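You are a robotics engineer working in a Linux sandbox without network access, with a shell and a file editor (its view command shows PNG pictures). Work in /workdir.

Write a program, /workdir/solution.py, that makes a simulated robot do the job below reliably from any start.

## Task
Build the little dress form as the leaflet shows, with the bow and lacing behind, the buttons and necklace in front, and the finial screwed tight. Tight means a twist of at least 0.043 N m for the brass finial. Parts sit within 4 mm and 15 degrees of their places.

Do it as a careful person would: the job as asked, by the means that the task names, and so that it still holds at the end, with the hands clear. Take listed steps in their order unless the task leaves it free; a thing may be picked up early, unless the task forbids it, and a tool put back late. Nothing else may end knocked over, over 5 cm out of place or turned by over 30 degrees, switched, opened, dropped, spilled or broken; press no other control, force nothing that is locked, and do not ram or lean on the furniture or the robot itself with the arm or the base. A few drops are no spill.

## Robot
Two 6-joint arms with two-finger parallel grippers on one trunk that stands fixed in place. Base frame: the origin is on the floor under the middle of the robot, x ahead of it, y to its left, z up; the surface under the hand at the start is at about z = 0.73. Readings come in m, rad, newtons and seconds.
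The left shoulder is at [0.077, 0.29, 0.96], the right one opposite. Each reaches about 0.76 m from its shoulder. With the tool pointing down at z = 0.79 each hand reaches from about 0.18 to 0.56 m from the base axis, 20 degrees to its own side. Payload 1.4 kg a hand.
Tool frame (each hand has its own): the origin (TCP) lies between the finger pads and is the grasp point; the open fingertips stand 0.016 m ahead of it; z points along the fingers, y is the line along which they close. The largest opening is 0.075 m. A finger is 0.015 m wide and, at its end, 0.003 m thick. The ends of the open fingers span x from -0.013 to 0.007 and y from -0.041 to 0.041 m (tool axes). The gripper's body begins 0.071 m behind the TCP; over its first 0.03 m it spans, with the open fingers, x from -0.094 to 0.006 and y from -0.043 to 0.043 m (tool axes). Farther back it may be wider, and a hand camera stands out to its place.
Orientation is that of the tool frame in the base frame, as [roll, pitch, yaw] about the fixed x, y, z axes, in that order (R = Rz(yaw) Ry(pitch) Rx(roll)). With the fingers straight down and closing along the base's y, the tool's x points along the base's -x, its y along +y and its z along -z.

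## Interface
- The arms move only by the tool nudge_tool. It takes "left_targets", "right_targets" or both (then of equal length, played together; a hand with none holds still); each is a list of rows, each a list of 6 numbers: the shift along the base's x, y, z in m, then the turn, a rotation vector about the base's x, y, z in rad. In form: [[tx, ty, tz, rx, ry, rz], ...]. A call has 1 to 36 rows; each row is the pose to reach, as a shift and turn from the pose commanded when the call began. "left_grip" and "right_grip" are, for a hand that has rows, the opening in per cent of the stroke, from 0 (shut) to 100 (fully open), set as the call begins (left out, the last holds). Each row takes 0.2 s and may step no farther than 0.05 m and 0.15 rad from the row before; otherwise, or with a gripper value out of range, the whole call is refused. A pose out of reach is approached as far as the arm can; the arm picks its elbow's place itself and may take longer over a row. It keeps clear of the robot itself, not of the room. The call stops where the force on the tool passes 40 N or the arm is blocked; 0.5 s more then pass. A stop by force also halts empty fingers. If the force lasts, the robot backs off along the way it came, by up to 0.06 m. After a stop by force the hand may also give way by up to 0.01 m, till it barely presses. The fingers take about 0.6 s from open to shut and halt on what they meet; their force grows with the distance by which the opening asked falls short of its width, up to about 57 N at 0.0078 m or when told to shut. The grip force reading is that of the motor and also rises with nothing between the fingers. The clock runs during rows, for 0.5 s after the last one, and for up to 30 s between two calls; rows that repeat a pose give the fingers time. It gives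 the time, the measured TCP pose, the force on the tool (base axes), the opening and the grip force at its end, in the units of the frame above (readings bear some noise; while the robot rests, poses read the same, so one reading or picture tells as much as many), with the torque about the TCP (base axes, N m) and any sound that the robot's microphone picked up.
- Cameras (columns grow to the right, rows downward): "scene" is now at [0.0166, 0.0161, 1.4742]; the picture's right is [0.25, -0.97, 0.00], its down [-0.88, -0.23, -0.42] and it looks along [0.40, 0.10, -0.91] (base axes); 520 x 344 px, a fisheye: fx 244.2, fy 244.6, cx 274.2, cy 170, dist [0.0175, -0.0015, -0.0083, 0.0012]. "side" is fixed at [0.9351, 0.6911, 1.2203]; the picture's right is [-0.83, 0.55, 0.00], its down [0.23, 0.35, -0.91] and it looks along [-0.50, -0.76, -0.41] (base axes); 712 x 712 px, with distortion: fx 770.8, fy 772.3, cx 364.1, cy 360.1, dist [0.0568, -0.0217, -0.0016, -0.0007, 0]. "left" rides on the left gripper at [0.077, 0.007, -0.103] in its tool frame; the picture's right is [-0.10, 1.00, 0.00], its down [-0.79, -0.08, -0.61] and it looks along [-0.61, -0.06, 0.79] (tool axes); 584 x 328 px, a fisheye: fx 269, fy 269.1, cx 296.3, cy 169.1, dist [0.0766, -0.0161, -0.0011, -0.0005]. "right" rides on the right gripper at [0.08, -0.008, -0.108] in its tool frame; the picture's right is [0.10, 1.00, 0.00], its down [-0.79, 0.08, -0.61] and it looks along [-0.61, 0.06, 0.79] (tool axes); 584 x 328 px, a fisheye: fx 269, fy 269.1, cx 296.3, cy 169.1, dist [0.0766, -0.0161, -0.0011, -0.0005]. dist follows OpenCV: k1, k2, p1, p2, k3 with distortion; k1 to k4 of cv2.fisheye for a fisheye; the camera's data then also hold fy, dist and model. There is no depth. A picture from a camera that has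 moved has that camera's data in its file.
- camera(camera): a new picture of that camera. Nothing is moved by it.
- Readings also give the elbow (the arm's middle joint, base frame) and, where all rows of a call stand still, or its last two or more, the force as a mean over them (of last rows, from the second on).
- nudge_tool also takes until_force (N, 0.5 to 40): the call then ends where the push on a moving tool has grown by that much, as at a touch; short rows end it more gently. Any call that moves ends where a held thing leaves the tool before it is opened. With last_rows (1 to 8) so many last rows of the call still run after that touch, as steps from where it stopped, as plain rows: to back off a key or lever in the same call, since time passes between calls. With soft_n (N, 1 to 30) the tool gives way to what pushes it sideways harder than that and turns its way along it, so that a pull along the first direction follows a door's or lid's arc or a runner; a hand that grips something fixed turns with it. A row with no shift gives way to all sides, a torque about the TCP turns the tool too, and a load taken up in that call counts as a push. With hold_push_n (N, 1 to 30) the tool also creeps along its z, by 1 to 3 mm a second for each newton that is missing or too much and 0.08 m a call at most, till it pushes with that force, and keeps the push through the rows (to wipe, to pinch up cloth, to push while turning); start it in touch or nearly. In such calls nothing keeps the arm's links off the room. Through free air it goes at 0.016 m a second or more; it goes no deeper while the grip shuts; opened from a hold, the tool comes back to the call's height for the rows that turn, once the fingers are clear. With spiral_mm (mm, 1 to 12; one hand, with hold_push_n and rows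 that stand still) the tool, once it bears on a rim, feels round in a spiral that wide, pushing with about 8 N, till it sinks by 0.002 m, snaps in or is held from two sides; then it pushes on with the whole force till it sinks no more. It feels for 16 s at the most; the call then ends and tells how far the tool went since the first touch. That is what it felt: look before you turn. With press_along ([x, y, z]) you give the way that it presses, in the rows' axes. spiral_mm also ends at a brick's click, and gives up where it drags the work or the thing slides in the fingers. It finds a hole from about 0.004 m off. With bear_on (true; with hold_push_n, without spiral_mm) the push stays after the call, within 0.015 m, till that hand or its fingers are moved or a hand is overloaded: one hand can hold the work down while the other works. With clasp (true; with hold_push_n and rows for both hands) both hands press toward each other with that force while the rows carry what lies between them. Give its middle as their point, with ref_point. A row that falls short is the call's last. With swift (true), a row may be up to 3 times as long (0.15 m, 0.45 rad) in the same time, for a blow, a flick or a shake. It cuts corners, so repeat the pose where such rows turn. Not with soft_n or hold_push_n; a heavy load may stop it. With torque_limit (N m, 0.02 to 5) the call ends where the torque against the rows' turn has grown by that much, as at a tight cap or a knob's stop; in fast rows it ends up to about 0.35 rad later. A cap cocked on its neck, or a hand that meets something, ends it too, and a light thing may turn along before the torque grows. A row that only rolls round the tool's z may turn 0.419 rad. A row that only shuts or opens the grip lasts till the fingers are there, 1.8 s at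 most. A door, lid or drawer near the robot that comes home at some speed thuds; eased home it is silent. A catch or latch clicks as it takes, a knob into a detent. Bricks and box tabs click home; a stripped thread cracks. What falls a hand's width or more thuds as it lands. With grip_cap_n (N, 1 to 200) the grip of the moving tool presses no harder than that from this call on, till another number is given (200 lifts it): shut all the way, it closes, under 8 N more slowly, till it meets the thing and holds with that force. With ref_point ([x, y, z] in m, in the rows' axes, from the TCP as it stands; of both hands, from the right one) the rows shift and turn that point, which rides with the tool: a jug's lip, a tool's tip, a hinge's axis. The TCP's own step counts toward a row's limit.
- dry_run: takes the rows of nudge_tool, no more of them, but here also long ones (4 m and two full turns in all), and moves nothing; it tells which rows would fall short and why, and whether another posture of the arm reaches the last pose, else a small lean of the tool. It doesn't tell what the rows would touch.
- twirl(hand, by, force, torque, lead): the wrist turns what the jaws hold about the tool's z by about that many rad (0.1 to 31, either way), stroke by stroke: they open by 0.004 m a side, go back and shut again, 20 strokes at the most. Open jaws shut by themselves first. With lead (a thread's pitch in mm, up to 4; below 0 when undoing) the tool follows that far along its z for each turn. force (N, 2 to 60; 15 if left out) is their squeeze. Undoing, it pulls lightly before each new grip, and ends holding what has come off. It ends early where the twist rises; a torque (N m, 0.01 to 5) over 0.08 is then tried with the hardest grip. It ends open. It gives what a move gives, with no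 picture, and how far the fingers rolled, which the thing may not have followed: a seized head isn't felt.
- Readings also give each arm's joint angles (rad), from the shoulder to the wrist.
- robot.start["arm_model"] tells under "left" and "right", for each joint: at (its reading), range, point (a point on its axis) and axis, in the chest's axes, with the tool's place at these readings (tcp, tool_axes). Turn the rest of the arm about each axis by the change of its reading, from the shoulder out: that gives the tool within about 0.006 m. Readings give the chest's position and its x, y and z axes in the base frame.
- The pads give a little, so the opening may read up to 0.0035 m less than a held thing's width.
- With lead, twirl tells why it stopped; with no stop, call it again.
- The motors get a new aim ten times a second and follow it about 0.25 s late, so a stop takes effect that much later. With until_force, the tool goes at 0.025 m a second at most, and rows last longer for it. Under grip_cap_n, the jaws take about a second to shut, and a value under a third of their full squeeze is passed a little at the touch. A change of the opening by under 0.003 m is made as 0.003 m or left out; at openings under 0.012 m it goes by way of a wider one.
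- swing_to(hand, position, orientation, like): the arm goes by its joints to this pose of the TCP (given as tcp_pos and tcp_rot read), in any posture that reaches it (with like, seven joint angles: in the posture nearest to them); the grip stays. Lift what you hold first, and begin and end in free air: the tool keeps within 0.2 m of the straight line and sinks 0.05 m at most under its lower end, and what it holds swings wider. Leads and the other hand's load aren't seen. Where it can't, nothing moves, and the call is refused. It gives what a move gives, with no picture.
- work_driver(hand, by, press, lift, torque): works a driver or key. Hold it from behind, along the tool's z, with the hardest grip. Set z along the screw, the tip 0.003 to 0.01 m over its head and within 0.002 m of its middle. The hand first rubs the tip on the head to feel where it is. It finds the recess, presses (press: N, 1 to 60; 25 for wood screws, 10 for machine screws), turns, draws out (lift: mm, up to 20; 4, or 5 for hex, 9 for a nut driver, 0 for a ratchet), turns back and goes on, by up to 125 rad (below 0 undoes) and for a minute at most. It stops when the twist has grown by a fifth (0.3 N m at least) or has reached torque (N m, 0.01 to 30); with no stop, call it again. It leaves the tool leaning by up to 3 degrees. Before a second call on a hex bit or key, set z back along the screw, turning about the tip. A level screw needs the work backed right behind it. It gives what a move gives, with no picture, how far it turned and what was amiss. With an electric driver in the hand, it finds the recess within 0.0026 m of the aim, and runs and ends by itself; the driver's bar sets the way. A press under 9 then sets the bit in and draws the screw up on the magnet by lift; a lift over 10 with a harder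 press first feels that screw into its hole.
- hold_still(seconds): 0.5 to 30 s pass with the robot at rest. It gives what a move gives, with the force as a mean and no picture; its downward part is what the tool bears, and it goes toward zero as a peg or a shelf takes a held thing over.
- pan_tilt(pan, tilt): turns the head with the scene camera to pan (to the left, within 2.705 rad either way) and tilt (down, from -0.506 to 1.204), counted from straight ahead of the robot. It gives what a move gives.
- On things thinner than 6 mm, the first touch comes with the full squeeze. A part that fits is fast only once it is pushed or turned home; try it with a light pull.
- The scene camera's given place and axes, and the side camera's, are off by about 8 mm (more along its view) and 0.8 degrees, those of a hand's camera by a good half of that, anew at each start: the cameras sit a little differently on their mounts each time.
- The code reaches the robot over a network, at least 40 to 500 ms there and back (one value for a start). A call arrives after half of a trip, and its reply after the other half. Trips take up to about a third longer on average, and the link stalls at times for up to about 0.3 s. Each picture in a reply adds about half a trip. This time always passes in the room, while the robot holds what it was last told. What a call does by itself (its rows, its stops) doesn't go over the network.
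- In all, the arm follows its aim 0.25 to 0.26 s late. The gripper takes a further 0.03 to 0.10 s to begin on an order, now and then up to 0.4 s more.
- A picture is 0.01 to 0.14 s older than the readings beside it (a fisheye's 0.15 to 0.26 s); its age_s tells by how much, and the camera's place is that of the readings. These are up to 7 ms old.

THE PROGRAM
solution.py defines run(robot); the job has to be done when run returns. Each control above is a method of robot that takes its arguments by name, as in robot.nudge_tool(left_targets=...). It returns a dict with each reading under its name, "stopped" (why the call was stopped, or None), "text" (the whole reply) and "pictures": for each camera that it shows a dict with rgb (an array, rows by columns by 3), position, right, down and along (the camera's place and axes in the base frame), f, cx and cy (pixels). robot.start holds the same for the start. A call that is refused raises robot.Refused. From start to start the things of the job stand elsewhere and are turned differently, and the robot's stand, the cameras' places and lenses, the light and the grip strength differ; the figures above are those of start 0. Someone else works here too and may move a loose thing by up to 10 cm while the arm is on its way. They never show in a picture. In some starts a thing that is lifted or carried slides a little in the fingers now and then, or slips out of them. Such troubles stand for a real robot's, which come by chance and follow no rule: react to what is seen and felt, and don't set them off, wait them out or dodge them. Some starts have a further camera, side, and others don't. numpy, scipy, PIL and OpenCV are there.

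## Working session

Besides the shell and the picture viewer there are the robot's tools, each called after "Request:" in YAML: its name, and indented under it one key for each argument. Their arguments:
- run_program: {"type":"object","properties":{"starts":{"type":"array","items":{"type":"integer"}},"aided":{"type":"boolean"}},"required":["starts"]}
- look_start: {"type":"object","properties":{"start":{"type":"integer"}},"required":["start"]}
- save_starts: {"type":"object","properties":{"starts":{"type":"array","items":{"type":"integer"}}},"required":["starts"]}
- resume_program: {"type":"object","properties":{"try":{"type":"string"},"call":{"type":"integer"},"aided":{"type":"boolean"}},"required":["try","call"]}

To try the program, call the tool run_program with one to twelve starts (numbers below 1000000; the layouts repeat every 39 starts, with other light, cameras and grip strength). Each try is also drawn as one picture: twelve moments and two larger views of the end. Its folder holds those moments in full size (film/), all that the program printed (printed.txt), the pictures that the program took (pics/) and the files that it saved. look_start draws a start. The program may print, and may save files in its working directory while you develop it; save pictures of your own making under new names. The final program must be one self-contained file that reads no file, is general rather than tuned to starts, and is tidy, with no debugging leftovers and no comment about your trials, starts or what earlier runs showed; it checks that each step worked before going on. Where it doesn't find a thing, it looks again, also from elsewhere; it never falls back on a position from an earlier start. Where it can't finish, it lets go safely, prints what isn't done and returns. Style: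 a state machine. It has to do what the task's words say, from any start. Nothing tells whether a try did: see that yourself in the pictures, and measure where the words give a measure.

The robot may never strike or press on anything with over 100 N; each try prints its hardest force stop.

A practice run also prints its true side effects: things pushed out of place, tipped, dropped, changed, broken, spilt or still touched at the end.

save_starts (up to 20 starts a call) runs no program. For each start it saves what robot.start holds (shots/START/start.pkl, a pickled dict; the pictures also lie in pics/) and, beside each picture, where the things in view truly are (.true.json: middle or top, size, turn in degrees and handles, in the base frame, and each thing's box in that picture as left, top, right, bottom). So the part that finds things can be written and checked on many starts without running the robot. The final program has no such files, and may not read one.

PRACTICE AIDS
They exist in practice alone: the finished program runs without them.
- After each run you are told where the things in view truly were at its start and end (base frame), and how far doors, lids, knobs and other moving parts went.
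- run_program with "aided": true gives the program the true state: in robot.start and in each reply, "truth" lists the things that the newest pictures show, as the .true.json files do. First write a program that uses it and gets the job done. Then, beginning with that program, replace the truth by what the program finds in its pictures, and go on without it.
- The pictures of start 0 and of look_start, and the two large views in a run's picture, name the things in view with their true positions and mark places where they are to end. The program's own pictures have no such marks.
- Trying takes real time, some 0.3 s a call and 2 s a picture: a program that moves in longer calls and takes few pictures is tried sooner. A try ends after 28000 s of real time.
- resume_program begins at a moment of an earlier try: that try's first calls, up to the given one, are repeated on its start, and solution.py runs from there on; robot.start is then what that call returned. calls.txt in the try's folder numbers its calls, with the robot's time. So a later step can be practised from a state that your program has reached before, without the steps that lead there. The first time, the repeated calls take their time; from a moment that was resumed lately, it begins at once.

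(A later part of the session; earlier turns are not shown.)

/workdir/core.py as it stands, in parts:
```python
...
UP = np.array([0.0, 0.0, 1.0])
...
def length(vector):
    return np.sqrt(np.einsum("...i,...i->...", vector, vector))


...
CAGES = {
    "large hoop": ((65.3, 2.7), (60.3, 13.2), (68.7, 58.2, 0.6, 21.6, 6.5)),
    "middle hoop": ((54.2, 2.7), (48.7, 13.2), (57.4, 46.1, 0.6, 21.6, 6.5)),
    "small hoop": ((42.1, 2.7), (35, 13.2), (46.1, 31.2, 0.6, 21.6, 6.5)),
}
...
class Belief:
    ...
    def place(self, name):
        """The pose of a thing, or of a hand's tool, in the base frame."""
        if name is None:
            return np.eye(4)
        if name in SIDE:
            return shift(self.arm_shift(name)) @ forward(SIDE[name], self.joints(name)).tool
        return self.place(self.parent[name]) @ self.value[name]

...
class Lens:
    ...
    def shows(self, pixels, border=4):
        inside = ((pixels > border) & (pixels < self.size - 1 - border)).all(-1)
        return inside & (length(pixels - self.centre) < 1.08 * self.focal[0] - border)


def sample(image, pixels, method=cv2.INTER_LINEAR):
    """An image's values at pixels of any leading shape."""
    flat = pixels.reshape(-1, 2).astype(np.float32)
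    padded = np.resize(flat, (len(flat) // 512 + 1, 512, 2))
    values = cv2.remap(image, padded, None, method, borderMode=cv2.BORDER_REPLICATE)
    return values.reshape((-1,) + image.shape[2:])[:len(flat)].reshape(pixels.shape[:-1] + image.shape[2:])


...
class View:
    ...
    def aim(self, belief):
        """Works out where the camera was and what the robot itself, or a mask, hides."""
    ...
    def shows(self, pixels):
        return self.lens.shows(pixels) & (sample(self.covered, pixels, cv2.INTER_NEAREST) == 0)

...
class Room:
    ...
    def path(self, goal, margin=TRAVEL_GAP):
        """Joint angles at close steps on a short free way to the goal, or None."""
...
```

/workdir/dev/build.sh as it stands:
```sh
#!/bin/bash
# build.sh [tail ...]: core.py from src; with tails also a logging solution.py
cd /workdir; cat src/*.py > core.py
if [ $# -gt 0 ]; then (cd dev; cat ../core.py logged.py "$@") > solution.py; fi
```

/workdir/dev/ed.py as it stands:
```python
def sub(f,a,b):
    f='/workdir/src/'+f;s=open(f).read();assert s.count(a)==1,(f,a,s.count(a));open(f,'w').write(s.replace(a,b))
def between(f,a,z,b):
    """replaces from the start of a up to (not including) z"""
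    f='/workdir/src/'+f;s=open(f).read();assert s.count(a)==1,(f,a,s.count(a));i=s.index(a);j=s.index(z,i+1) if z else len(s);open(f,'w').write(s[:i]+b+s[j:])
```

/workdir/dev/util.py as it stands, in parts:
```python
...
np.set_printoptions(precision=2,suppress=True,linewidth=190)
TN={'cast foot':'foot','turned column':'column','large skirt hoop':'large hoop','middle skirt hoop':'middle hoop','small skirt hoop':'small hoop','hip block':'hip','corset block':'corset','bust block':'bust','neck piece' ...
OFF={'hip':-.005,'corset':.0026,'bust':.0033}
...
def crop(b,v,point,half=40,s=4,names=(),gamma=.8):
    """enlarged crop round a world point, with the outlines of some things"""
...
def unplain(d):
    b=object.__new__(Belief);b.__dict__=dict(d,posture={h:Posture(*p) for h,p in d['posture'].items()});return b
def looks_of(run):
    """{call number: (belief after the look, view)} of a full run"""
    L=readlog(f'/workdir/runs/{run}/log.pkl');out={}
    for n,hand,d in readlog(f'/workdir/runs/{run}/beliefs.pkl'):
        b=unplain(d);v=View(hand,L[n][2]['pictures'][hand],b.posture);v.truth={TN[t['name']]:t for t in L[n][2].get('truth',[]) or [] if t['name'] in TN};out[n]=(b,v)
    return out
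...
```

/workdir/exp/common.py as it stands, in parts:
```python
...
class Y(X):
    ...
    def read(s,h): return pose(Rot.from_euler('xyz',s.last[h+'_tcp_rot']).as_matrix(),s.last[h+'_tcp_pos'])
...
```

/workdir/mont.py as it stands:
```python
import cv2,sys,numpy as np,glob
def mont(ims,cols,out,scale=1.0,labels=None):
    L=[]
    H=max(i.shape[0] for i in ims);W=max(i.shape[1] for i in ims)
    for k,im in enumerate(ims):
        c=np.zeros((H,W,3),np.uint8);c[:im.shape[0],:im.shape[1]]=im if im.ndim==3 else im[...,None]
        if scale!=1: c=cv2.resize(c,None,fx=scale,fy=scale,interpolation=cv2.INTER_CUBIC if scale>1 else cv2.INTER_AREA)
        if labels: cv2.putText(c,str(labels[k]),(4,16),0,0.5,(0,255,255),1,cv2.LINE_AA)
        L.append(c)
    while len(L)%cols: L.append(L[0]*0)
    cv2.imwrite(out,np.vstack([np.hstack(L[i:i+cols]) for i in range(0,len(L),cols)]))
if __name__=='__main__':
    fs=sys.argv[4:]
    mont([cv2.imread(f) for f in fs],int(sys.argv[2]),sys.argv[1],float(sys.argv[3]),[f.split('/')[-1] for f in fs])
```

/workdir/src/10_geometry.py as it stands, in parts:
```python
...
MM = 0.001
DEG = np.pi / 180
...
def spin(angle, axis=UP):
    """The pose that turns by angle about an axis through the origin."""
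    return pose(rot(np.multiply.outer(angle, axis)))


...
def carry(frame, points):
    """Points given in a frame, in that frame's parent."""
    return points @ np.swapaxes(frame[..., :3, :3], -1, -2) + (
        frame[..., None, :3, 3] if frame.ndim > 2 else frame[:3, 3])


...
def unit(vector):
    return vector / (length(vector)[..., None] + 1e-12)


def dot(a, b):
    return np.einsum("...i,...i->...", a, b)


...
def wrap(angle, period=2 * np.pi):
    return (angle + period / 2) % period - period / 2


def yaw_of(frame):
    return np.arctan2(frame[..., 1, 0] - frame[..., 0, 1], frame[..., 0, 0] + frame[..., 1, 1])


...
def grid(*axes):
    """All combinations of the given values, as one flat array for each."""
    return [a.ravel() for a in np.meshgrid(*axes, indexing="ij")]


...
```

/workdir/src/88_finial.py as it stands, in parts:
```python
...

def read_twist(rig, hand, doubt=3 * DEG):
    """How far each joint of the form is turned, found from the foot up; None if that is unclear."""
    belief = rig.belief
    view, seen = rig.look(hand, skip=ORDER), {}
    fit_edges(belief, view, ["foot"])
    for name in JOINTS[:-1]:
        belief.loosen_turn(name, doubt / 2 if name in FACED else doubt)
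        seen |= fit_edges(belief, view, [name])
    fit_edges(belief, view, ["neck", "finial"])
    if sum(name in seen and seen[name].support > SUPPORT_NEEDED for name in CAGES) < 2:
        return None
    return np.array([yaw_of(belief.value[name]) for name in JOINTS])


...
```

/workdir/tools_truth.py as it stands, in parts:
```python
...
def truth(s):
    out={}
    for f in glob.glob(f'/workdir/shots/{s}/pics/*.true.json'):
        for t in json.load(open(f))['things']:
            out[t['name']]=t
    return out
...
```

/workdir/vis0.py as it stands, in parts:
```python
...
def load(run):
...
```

View /tmp/v.png

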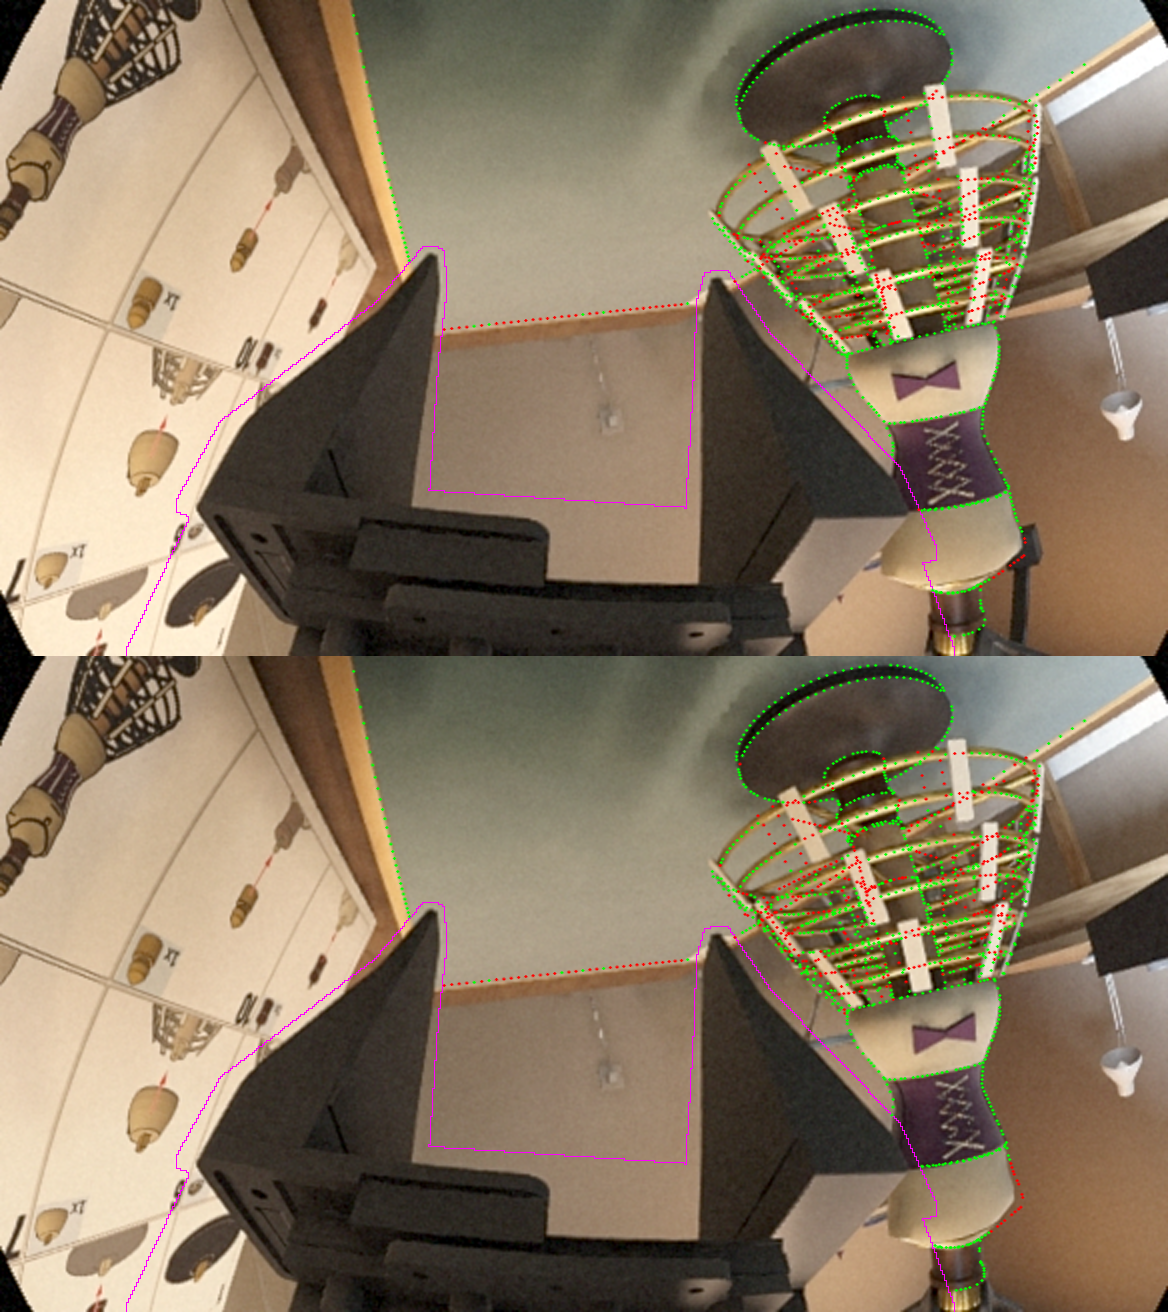

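```bash
cd /workdir; cat src/30_shapes.py; cat dev/s_tight.py; cat dev/s_watch.py
```

```text
# ---------------------------------------------------------------------------------------
# The shapes of the parts, as far as pictures show their edges.  Sizes are given in mm.
# A part's origin is the middle of its underside; its z points up and its y to the back.
# ---------------------------------------------------------------------------------------

OUTLINE, CREASE, WIRE, RIM = range(4)
Contour = namedtuple("Contour", "points normals spacing kind")


def spread_along(start, end, step):
    count = max(1, int(round(length(end - start) / step)))
    return start + (np.arange(count)[:, None] + 0.5) / count * (end - start), (end - start) / count


class Shape:
    """An elliptic loft, rows of (z, half width, half depth, middle's y), with further edges."""

    def __init__(self, rows=None):
        self.edges = np.zeros((0, 13))
        self.rows = self.skin = None
        if rows is not None:
            self._loft(MM * np.array([r if len(r) == 4 else (r[0], r[1], r[1], 0) for r in rows]))

    def _add(self, points, step, one, other, kind=OUTLINE):
        """Edge samples, each with its length along the edge and the normals on either side."""
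        columns = np.broadcast_arrays(points, step, one, other)
        block = np.concatenate(columns, -1).reshape(-1, 12)
        self.edges = np.vstack([self.edges, np.c_[block, np.full(len(block), kind)]])

    def _loft(self, rows):
        self.rows, self.body_height = rows, rows[-1, 0]
        count = 4 * int(6 + rows[:, 1].max() / (2.5 * MM))
        angle = np.arange(count)[:, None] * 2 * np.pi / count
        circle, onward = np.c_[np.cos(angle), np.sin(angle)], np.c_[-np.sin(angle), np.cos(angle)]
        rings = [np.c_[circle * (a, b) + (0, y), np.full(count, z)] for z, a, b, y in rows]
        steps = [np.c_[onward * (a, b), np.zeros(count)] * 2 * np.pi / count for _, a, b, _ in rows]
        bands = [unit(np.cross(steps[i] + steps[i + 1], rings[i + 1] - rings[i]))
                 for i in range(len(rows) - 1)]
        for ring, step, below, above in zip(rings, steps, [-UP] + bands, bands + [UP]):
            self._add(ring, step, below, above)
        skin = []
        for low, high, normal in zip(rings, rings[1:], bands):
            pieces = max(1, int(round(length(high - low).mean() / (1.5 * MM))))
            skin += [np.c_[low + (k + 0.5) / pieces * (high - low), (high - low) / pieces, normal]
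                     for k in range(pieces)]
        self.skin = np.array(skin)

    def with_line(self, corners, outward, facing, kind=OUTLINE, step=2.0):
        """The edge of a thin sheet that faces one way and ends toward outward."""
        corners, facing = MM * np.array(corners, float), np.array(facing, float)
        for start, end in zip(corners, corners[1:]):
            side = 1e-3 * np.array(outward, float)
            self._add(*spread_along(start, end, step * MM), side + facing, side - facing, kind)
        return self

    def with_peg(self, base, half, rise, chamfer):
        """A square peg with a chamfered top."""
        base, half, rise, chamfer = MM * np.array([base, half, rise, chamfer])
        self.rows = np.vstack([self.rows, [(z, half, half, 0) for z in (base + 1e-5, base + rise)]])
        for out in np.array([(1, 0, 0), (0, 1, 0), (-1, 0, 0), (0, -1, 0)], float):
            along, bevel = np.cross(UP, out), unit(out + UP)
            corner, shoulder = half * (out + along), (base + rise - chamfer) * UP
            self._add(*spread_along(corner + base * UP, corner + shoulder, 1.5 * MM), out, along)
            for size, level, one, other in ((half, shoulder, out, bevel),
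                                            (half - chamfer, (base + rise) * UP, bevel, UP)):
                ends = size * (out - along) + level, size * (out + along) + level
                self._add(*spread_along(*ends, 1.5 * MM), one, other)
        return self

    def with_cage(self, low, high, tape):
        """Two wire rings (radius, z), four spokes, and eight tapes (two radii, two z, width)."""
        angle = np.arange(128)[:, None] * np.pi / 64
        out = np.c_[np.cos(angle), np.sin(angle), 0 * angle]
        along = np.cross(UP, out)
        clear = abs(wrap(angle[:, 0], np.pi / 4)) > 0.07
        for radius, z in MM * np.array([low, high]):
            self._add((radius * out + z * UP)[clear], (along * radius * np.pi / 64)[clear],
                      UP, -UP, WIRE)
        for i in range(0, 128, 16):
            if i % 32 == 0:
                ends = np.outer([14, high[0] - 4], out[i]) + low[1] * UP
                self.with_line(ends, along[i], UP, WIRE, 3.0)
            ends = np.outer(tape[:2], out[i]) + np.outer(tape[2:4], UP)
            half = tape[4] / 2 * along[i]
            self.with_line(ends + half, along[i], out[i], step=3.5)
            self.with_line(ends - half, -along[i], out[i], step=3.5)
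            self.with_line([ends[1] - half, ends[1] + half], UP, out[i], step=5.0)
        return self

    def contour(self, eye):
        """The edges that face an eye: points, normals across the view, lengths and kinds."""
        points, step, one, other = (self.edges[:, i:i + 3] for i in (0, 3, 6, 9))
        kind, view = self.edges[:, 12].astype(int), unit(eye - points)
        first, second = dot(one, view), dot(other, view)
        crease = (np.minimum(first, second) > 0.15) & (dot(one, other) < 0.6)
        shown = (first * second < 0) | crease
        normals = unit(np.cross(step, view))
        normals *= np.sign(dot(normals, one + other) + 1e-12)[:, None]
        found = [a[shown] for a in (points, normals, step, np.where(crease, CREASE, kind))]
        if self.skin is not None:
            facing = dot(self.skin[..., 6:], eye - self.skin[..., :3])
            i, j = np.nonzero(facing * np.roll(facing, -1, 1) < 0)
            k = (j + 1) % facing.shape[1]
            share = (facing[i, j] / (facing[i, j] - facing[i, k]))[:, None]
            limb = self.skin[i, j] * (1 - share) + self.skin[i, k] * share
            more = limb[:, :3], unit(limb[:, 6:]), limb[:, 3:6], np.full(len(i), OUTLINE)
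            found = [np.concatenate(pair) for pair in zip(found, more)]
        across = length(np.cross(found[2], unit(eye - found[0])))
        return Contour(found[0], found[1], across, found[3])

    def holds(self, points, inset=0.0):
        """Which points lie inside the loft."""
        z = points[..., 2]
        a, b, y = (np.interp(z, self.rows[:, 0], self.rows[:, i]) for i in (1, 2, 3))
        a, b = np.maximum(a - inset, 1e-6), np.maximum(b - inset, 1e-6)
        inside = (points[..., 0] / a) ** 2 + ((points[..., 1] - y) / b) ** 2 < 1
        return inside & (z > self.rows[0, 0] + inset) & (z < self.rows[-1, 0] - inset)

    def hides(self, points, eye):
        """Which points the loft hides from an eye."""
        middle = self.rows[-1, 0] / 2 * UP
        size = np.hypot(self.rows[:, 1].max(), middle[2])
        view = unit(eye - points)
        nearest = dot(middle - points, view)
        near = (length(points + nearest[:, None] * view - middle) < size) & (nearest > -size)
        start = np.maximum(nearest[near] - size, 1.5 * MM)[:, None]
        along = start + (nearest[near, None] + size - start) * np.linspace(0, 1, 16)
        near[near] = self.holds(points[near, None] + along[..., None] * view[near, None],
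                                0.3 * MM).any(1)
        return near


from util import *
import re
for run in sorted(os.path.basename(p) for q in sys.argv[1:] for p in glob.glob(f'/workdir/runs/{q}*')):
    L=readlog(f'/workdir/runs/{run}/log.pkl');notes=open(f'/workdir/runs/{run}/notes.txt').read();E=[];rel=[];W=[]
    for k,w in re.findall(r'\[(\d+) [^\]]*\] twist [^\n]*wind ([-\d.]+)',notes):
        T={TN[t['name']]:t for t in L[int(k)][2].get('truth',[]) if t['name'] in TN}
        if all(n in T for n in('foot','small hoop','neck','finial')):
            tw=-wrap(T['small hoop']['yaw']-T['foot']['yaw']+25,90)/4+25/4
            rel.append(round(wrap(T['finial']['yaw']-T['neck']['yaw'],360)));W.append(tw)
            if tw>4.5: E.append(float(w)-tw)
    if E: print(run,'wind error',np.round([np.mean(E),np.std(E),np.min(E),np.max(E)],2),'true wind',np.round(W[-10:],1),'finial-neck',rel[-10:])
from util import *
import re
# support of the held part in the other hand's views, as logged and with the present code
rows={}
for run in sorted(os.path.basename(p) for q in sys.argv[1:] for p in glob.glob(f'/workdir/runs/{q}*')):
    Ls=looks_of(run);notes=open(f'/workdir/runs/{run}/notes.txt').read()
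    for k,(b,v) in Ls.items():
        n=b.held(OTHER[v.hand])
        if not n: continue
        m=re.search(rf'\[{k} [^\n]*look [lr][^|]*? {n[:3]}:([\d.]+)/([\d.]+)/(\d+)',notes)
        b=b.copy();allow_slide(b,n,.4);s=fit_edges(b,v,[n]).get(n)
        if m: rows.setdefault(n,[]).append((float(m[1]),int(m[3]),s.support if s else np.nan,s.points if s else 0,run,k))
for n,r in rows.items():
    a=np.array([x[:4] for x in r]);print(n,len(a),'old',np.percentile(a[:,0],[0,10,50]),np.median(a[:,1]),'new',np.nanpercentile(a[:,2],[0,10,50]),np.percentile(a[:,3],[0,10,50]),[(x[4][4:],x[5]) for x in r if not x[2]>.6][:6])
```

```bash
cd /workdir/dev; export OMP_NUM_THREADS=1 OPENBLAS_NUM_THREADS=1; cat ../src/10_geometry.py | sed -n 1,112p; python3 - <<'EOF'
from ed import *
sub('88_finial.py','''def read_twist(''','''def tape_turn(belief, view, name):
    """By how much a hoop is turned from where it is believed, going by its eight white tapes."""
    outer, inner, low, high, width = MM * np.array(CAGES[name][2])
    up, across = grid(np.linspace(0.1, 0.9, 7), width * np.array([-0.8, -0.25, 0.25, 0.8]))
    turns = np.arange(-22.5, 22.5, 0.5) * DEG
    tapes = belief.place(name) @ spin(turns[:, None] + np.arange(8) * np.pi / 4)
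    points = carry(tapes, np.c_[outer + up * (inner - outer), across, low + up * (high - low)])
    pixels = view.pixels(points).reshape(len(turns), 8, 7, 4, 2)
    blues = np.log(sample(view.image[..., 2], pixels) + 15)
    whiter = blues[..., 1:3].min(-1) - blues[..., ::3].mean(-1)
    facing = dot(tapes[..., :3, 0], unit(view.frame[:3, 3] - points.mean(-2)))
    weights = (facing[..., None] - 0.3).clip(0) * view.shows(pixels).all(-1)
    scores = (whiter * weights).sum((1, 2)) / (weights.sum((1, 2)) + 1)
    return turns[scores.argmax()], scores.max()


def read_twist(''')
EOF
bash build.sh
cat > s_tape.py <<'EOF'
from util import *
import re
for run in sorted(os.path.basename(p) for q in sys.argv[1:] for p in glob.glob(f'/workdir/runs/{q}*')):
    Ls=looks_of(run);notes=open(f'/workdir/runs/{run}/notes.txt').read();E=[];O=[];S=[]
    for k in re.findall(r'\[(\d+) [^\]]*\] twist ',notes):
        if int(k) not in Ls: continue
        b,v=Ls[int(k)];v.aim(b)
        if not all(n in v.truth for n in CAGES): continue
        r=[tape_turn(b,v,n) for n in CAGES]
        E.append([wrap(np.degrees(yaw_of(b.place(n))+t)-v.truth[n]['yaw'],45) for n,(t,s) in zip(CAGES,r)]);S.append([s for t,s in r])
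    if E: E=np.array(E);print(run,len(E),'mean',E.mean(0),'max',abs(E).max(0),'score min',np.min(S,0),'med',np.median(S,0),flush=True)
EOF
python3 s_tape.py 028 029 030 031
```

```text
"""Builds the little dress form with two arms and their hand cameras.

The program keeps one Gaussian belief over the errors of both arms and the poses of the
board and of all parts.  Every picture corrects it by the edges of the parts' known shapes.
A planner picks hand, grasp and path on that belief, and a state machine (class Builder)
takes the steps of the leaflet, checking each of them before it goes on.
"""
import copy
from collections import namedtuple

import cv2
import numpy as np
from scipy import ndimage
from scipy.sparse import csgraph
from scipy.spatial.transform import Rotation

cv2.setNumThreads(1)

MM = 0.001
DEG = np.pi / 180
UP = np.array([0.0, 0.0, 1.0])


# ---------------------------------------------------------------------------------------
# Rigid motions.  A pose is a 4 x 4 matrix; all helpers take stacks of them, too.
# ---------------------------------------------------------------------------------------

def rot(vector):
    vector = np.array(vector, float)
    return Rotation.from_rotvec(vector.reshape(-1, 3)).as_matrix().reshape(vector.shape + (3,))


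def rotvec(matrix):
    return Rotation.from_matrix(matrix.reshape(-1, 3, 3)).as_rotvec().reshape(matrix.shape[:-1])


def pose(turn=np.eye(3), place=(0.0, 0.0, 0.0)):
    turn, place = np.asarray(turn, float), np.asarray(place, float)
    result = np.zeros(np.broadcast_shapes(turn.shape[:-2], place.shape[:-1]) + (4, 4))
    result[..., :3, :3], result[..., :3, 3], result[..., 3, 3] = turn, place, 1.0
    return result


def spin(angle, axis=UP):
    """The pose that turns by angle about an axis through the origin."""
    return pose(rot(np.multiply.outer(angle, axis)))


def shift(vector):
    return pose(place=vector)


def invert(frame):
    back = np.swapaxes(frame[..., :3, :3], -1, -2)
    return pose(back, -(back @ frame[..., :3, 3:])[..., 0])


def carry(frame, points):
    """Points given in a frame, in that frame's parent."""
    return points @ np.swapaxes(frame[..., :3, :3], -1, -2) + (
        frame[..., None, :3, 3] if frame.ndim > 2 else frame[:3, 3])


def nudged(frame, step):
    """A pose shifted by step[:3] and turned by step[3:] about its origin, in the parent's axes."""
    return pose(rot(step[..., 3:]) @ frame[..., :3, :3], frame[..., :3, 3] + step[..., :3])


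def gap(start, end):
    """The step that nudges one pose into another."""
    turn = end[..., :3, :3] @ np.swapaxes(start[..., :3, :3], -1, -2)
    return np.concatenate([end[..., :3, 3] - start[..., :3, 3], rotvec(turn)], -1)


def length(vector):
    return np.sqrt(np.einsum("...i,...i->...", vector, vector))


def unit(vector):
    return vector / (length(vector)[..., None] + 1e-12)


def dot(a, b):
    return np.einsum("...i,...i->...", a, b)


def skew(v):
    return np.array([[0, -v[2], v[1]], [v[2], 0, -v[0]], [-v[1], v[0], 0]])


def wrap(angle, period=2 * np.pi):
    return (angle + period / 2) % period - period / 2


def yaw_of(frame):
    return np.arctan2(frame[..., 1, 0] - frame[..., 0, 1], frame[..., 0, 0] + frame[..., 1, 1])


def lean_of(frame):
    return np.arccos(np.clip(frame[..., 2, 2], -1, 1))


def grid(*axes):
    """All combinations of the given values, as one flat array for each."""
    return [a.ravel() for a in np.meshgrid(*axes, indexing="ij")]


def tool_turn(heading, tilt):
    """The tool pointing down, swung by tilt toward heading, with its camera trailing behind."""
    return spin(heading) @ spin(-tilt, (0.0, 1.0, 0.0)) @ pose(np.diag([-1.0, 1.0, -1.0]))


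028_start10 36 mean [-0.11  5.58  1.07] max [15.   17.48 13.04] score min [0.04 0.09 0.11] med [0.07 0.15 0.2 ]
028_start2 34 mean [ 2.77 -5.06 -1.04] max [19.23 22.34 20.47] score min [0.01 0.08 0.12] med [0.1  0.16 0.31]
028_start24 33 mean [ 8.89 -0.34  0.19] max [21.87 11.56  1.6 ] score min [0.07 0.23 0.45] med [0.1  0.3  0.53]
029_start1 37 mean [ 0.62  0.89 -0.13] max [1.76 1.86 2.2 ] score min [0.17 0.37 0.65] med [0.32 0.64 0.84]
029_start39 45 mean [ 7.56 10.96 -3.3 ] max [22.12 22.21 16.76] score min [0.05 0.07 0.06] med [0.22 0.15 0.14]
029_start52 36 mean [ 6.44  6.47 -0.41] max [ 9.61 16.8   1.64] score min [0.12 0.18 0.15] med [0.3  0.28 0.35]
029_start56 43 mean [ 0.36 -8.69 -0.25] max [10.32 20.88  1.58] score min [0.08 0.29 0.55] med [0.17 0.35 0.8 ]
029_start65 40 mean [ 0.39 -0.26  0.09] max [14.62  1.57  2.59] score min [0.   0.38 0.57] med [0.87 0.82 0.69]
029_start76 23 mean [0.79 1.24 1.11] max [1.6  1.8  3.29] score min [0.62 0.29 0.45] med [0.69 0.39 0.51]
030_start46 39 mean [ 0.5   4.52 -0.05] max [ 1.3  20.67  2.01] score min [0.16 0.1  0.23] med [0.18 0.2  0.44]
030_start58 42 mean [1.77 3.73 0.72] max [20.54 22.49  3.33] score min [0.15 0.17 0.19] med [0.3  0.22 0.32]
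030_start62 45 mean [ 0.41 10.64  0.93] max [22.06 19.09  5.1 ] score min [0.2  0.1  0.32] med [0.5  0.19 0.6 ]
030_start67 40 mean [0.96 0.57 0.6 ] max [2.25 1.97 3.02] score min [0.61 0.89 0.8 ] med [0.68 0.93 0.94]
030_start71 47 mean [ 16.01 -15.07   0.6 ] max [21.82 21.28  1.87] score min [0.14 0.22 0.3 ] med [0.2  0.29 0.35]
030_start76 48 mean [ 0.69  0.53 -0.37] max [1.8  1.93 2.93] score min [0.55 0.2  0.67] med [0.94 0.88 1.21]
031_start3 47 mean [-0.37  0.54  1.  ] max [1.05 5.45 3.61] score min [0.16 0.09 0.51] med [0.5  0.55 0.85]
031_start4 45 mean [-0.59 -0.46 -0.51] max [20.65  5.12  1.69] score min [0.32 0.09 0.69] med [0.78 0.89 0.99]
031_start67 48 mean [ 0.19  0.12 -0.15] max [1.06 1.   1.1 ] score min [0.86 0.66 0.72] med [0.98 0.79 0.8 ]
031_start8 55 mean [ 0.06 -0.04  0.44] max [1.92 2.37 4.37] score min [0.42 0.18 0.51] med [0.8  1.08 1.27]
031_start9 55 mean [ 0.06 -0.06  0.18] max [3.16 3.13 4.16] score min [0.31 0.83 0.72] med [0.69 0.93 0.87]
```

```bash
cd /workdir/dev; export OMP_NUM_THREADS=1 OPENBLAS_NUM_THREADS=1; python3 - <<'EOF'
from util import *
import re,pickle
D={}
for run in sorted(os.path.basename(p) for q in ('028','029','030','031') for p in glob.glob(f'/workdir/runs/{q}*')):
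    Ls=looks_of(run);notes=open(f'/workdir/runs/{run}/notes.txt').read();ks=[int(k) for k in re.findall(r'\[(\d+) [^\]]*\] twist ',notes) if int(k) in Ls]
    ks=[k for k in ks if all(n in Ls[k][1].truth for n in CAGES)]
    if not ks: continue
    ks=ks[:-22:6]+ks[-22:]
    items=[]
    for k in ks:
        b,v=Ls[k];v.image=v.image.astype(np.uint8);items.append((k,dict(b.__dict__,posture={h:tuple(p) for h,p in b.posture.items()}),v.hand,v.image,v.lens,v.truth))
    pickle.dump(items,open(f'/tmp/tw_{run}.pkl','wb'))
EOF
cat >> util.py <<'EOF'
def twist_looks(run):
    out=[]
    for k,d,hand,image,lens,truth in pickle.load(open(f'/tmp/tw_{run}.pkl','rb')):
        b=unplain(d);v=object.__new__(View);v.__dict__=dict(hand=hand,camera=hand+' camera',image=image.astype(np.float32),lens=lens,postures=dict(b.posture),masks=[],truth=truth);v.aim(b);out.append((k,b,v))
    return out
TW=sorted(os.path.basename(p)[3:-4] for p in glob.glob('/tmp/tw_*.pkl'))
EOF
python3 - <<'EOF'
from util import *
ims=[]
for run in TW:
    k,b,v=twist_looks(run)[-10];im=crop(b,v,b.place('middle hoop')[:3,3]+.01*UP,half=95,s=2,gamma=1);cv2.putText(im,run,(4,14),0,.5,(0,0,255),1);ims.append(im)
cv2.imwrite('/tmp/v.png',np.vstack([np.hstack(ims[i:i+5]) for i in range(0,20,5)]))
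EOF
```

```text
(no output)
```

View /tmp/v.png

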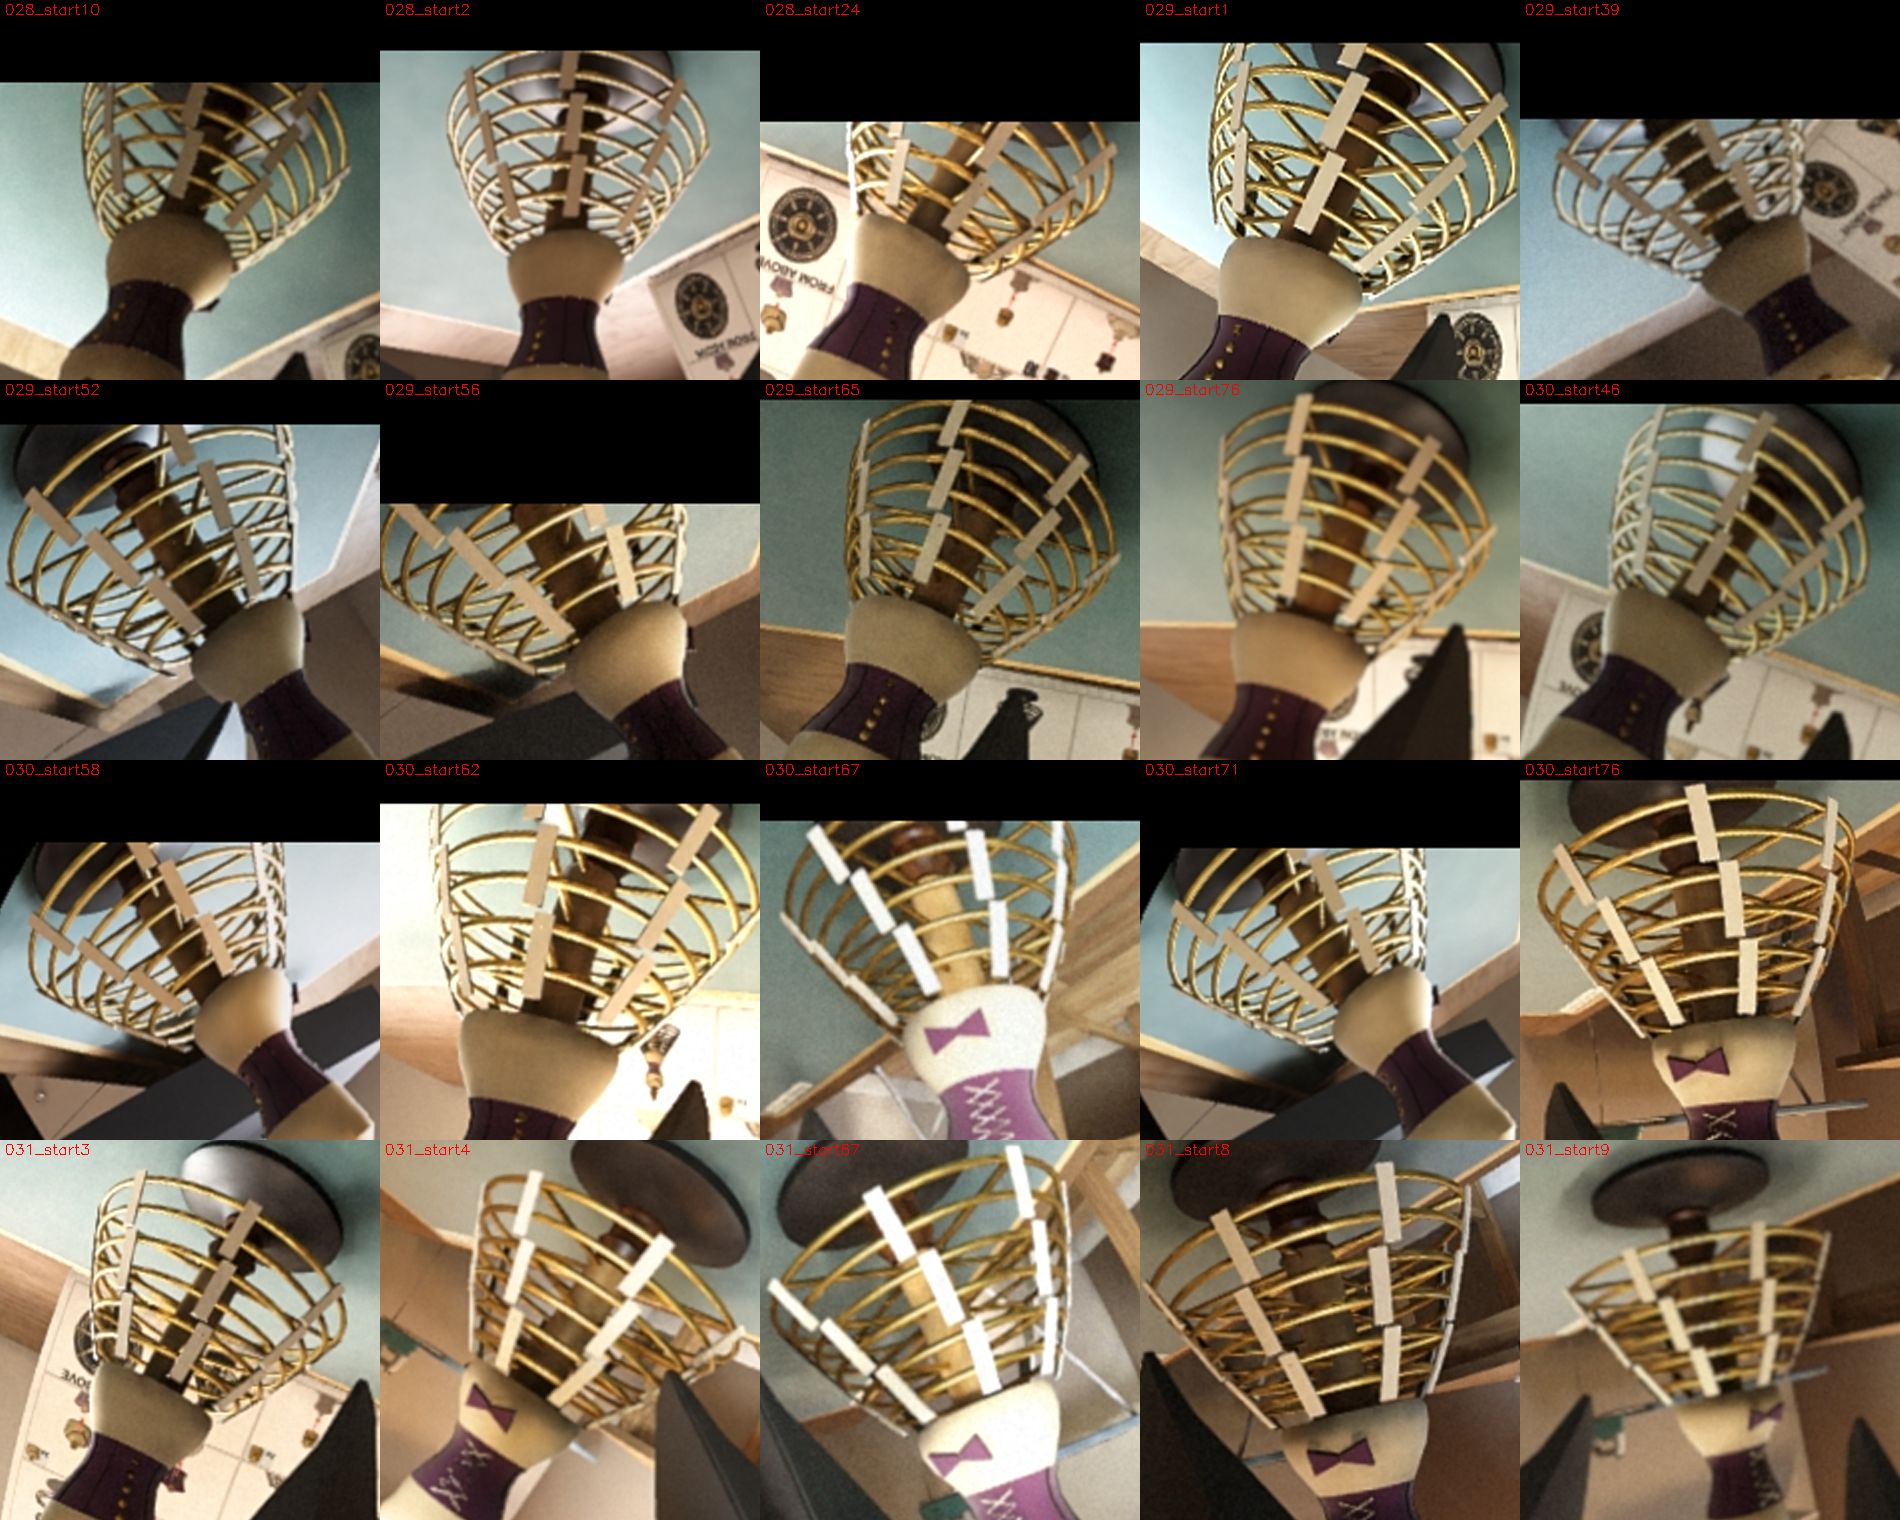

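```bash
cd /workdir/dev; export OMP_NUM_THREADS=1 OPENBLAS_NUM_THREADS=1; python3 - <<'EOF'
from ed import *
between('88_finial.py','def tape_turn(','def read_twist(','''def tape_turn(belief, view, name):
    """By how much a hoop is turned from where it is believed, and how clearly that shows.

    In any light its eight tapes are of one colour, while the rings cross what lies beside them.
    """
    outer, inner, low, high, width = MM * np.array(CAGES[name][2])
    up, across = grid(np.linspace(0.05, 0.9, 16), width * np.array([-0.8, -0.25, 0.25, 0.8]))
    turns = np.arange(-22.5, 22.5, 0.5) * DEG
    tapes = belief.place(name) @ spin(turns[:, None] + np.arange(8) * np.pi / 4)
    points = carry(tapes, np.c_[outer + up * (inner - outer), across, low + up * (high - low)])
    pixels = view.pixels(points).reshape(len(turns), 8, 16, 4, 2)
    logs = np.log(sample(view.image, pixels) + 15)
    unlike = np.log(length(logs - logs[:, :, :, 1:3].mean((2, 3), keepdims=True)).mean(2) + 0.08)
    plainer = unlike[..., ::3].mean(-1) - unlike[..., 1:3].mean(-1)
    facing = dot(tapes[..., :3, 0], unit(view.frame[:3, 3] - points.mean(-2)))
    weights = (facing - 0.3).clip(0) * view.shows(pixels).all((-1, -2))
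    scores = (plainer * weights).sum(1) / (weights.sum(1) + 0.1)
    return turns[scores.argmax()], scores.max() - scores[abs(turns - turns[scores.argmax()]) > 5 * DEG].max()


''')
EOF
bash build.sh
cat > s_tape.py <<'EOF'
from util import *
for run in TW:
    E=[];S=[]
    for k,b,v in twist_looks(run):
        r=[tape_turn(b,v,n) for n in CAGES]
        E.append([wrap(np.degrees(yaw_of(b.place(n))+t)-v.truth[n]['yaw'],45) for n,(t,s) in zip(CAGES,r)]);S.append([s for t,s in r])
    E=np.array(E);S=np.array(S);print(run,len(E),'mean',E.mean(0),'max',abs(E).max(0),'score min',np.min(S,0),'med',np.median(S,0),'bad',S[abs(E)>4].max(initial=0).round(2),flush=True)
EOF
python3 s_tape.py
```

```text
028_start10 25 mean [-12.64   0.21  -0.06] max [21.15  1.42  2.56] score min [0.04 0.21 1.06] med [0.09 0.7  1.31] bad 0.17
028_start2 24 mean [-0.38  0.06  0.28] max [2.73 0.76 1.06] score min [0.06 1.31 0.04] med [0.95 1.48 1.5 ] bad 0.0
028_start24 24 mean [-0.01 -0.03 -0.17] max [8.23 2.46 0.91] score min [0.03 0.19 0.55] med [0.65 0.58 1.55] bad 0.45
029_start1 25 mean [0.59 0.51 0.29] max [1.76 1.83 2.2 ] score min [0.85 1.55 0.97] med [1.32 1.74 1.69] bad 0.0
029_start39 26 mean [ 0.62 -0.62 -0.08] max [21.61  7.52  0.92] score min [0.   0.01 0.56] med [0.71 0.83 1.29] bad 0.04
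029_start52 25 mean [0.16 0.27 0.22] max [1.08 1.22 2.14] score min [1.38 1.01 1.47] med [1.48 1.39 1.62] bad 0.0
029_start56 26 mean [ 7.81  0.21 -0.1 ] max [21.18 16.97  1.31] score min [0.   0.02 1.59] med [0.04 1.25 1.93] bad 0.15
029_start65 25 mean [-3.03  0.39 -0.15] max [19.05 21.24  2.09] score min [0.   0.09 0.96] med [1.6  1.92 1.6 ] bad 0.28
029_start76 23 mean [0.88 1.15 0.98] max [1.74 1.79 2.79] score min [1.42 1.16 1.24] med [1.61 1.31 1.48] bad 0.0
030_start46 25 mean [ 0.3   0.15 -0.  ] max [0.95 1.17 1.9 ] score min [1.09 1.03 1.08] med [1.25 1.34 1.32] bad 0.0
030_start58 26 mean [-13.19   0.1    0.2 ] max [22.43  1.83  2.83] score min [0.   1.02 1.34] med [0.   1.39 1.46] bad 0.0
030_start62 26 mean [-10.24   0.74   0.91] max [18.66  3.1   4.6 ] score min [0.02 1.18 1.34] med [0.09 1.34 1.74] bad 1.57
030_start67 25 mean [7.22 0.31 0.3 ] max [16.41  1.97  3.02] score min [0.3  1.88 1.57] med [0.49 2.01 1.79] bad 0.55
030_start71 27 mean [-4.   -0.38 -0.09] max [22.49  2.62  2.12] score min [0.   0.66 1.39] med [0.   0.74 1.52] bad 0.0
030_start76 27 mean [ 0.81  0.52 -0.01] max [1.96 1.93 2.56] score min [1.07 1.18 1.54] med [1.25 2.02 2.35] bad 0.0
031_start3 27 mean [0.2  0.45 0.74] max [1.29 2.29 3.11] score min [1.4  1.33 1.64] med [1.54 1.54 1.77] bad 0.0
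031_start4 26 mean [-0.57 -0.52 -0.29] max [1.39 1.22 1.18] score min [1.14 1.28 1.63] med [1.89 1.72 1.88] bad 0.0
031_start67 27 mean [0.22 0.1  0.1 ] max [1.06 0.84 1.13] score min [2.01 1.4  1.57] med [2.07 1.53 1.65] bad 0.0
031_start8 28 mean [0.2  0.2  0.57] max [1.92 2.37 3.87] score min [0.78 0.58 0.11] med [1.8  2.02 2.21] bad 0.0
031_start9 28 mean [0.33 0.29 0.37] max [3.66 2.63 4.16] score min [0.08 1.55 1.17] med [1.57 1.75 1.56] bad 1.82
```

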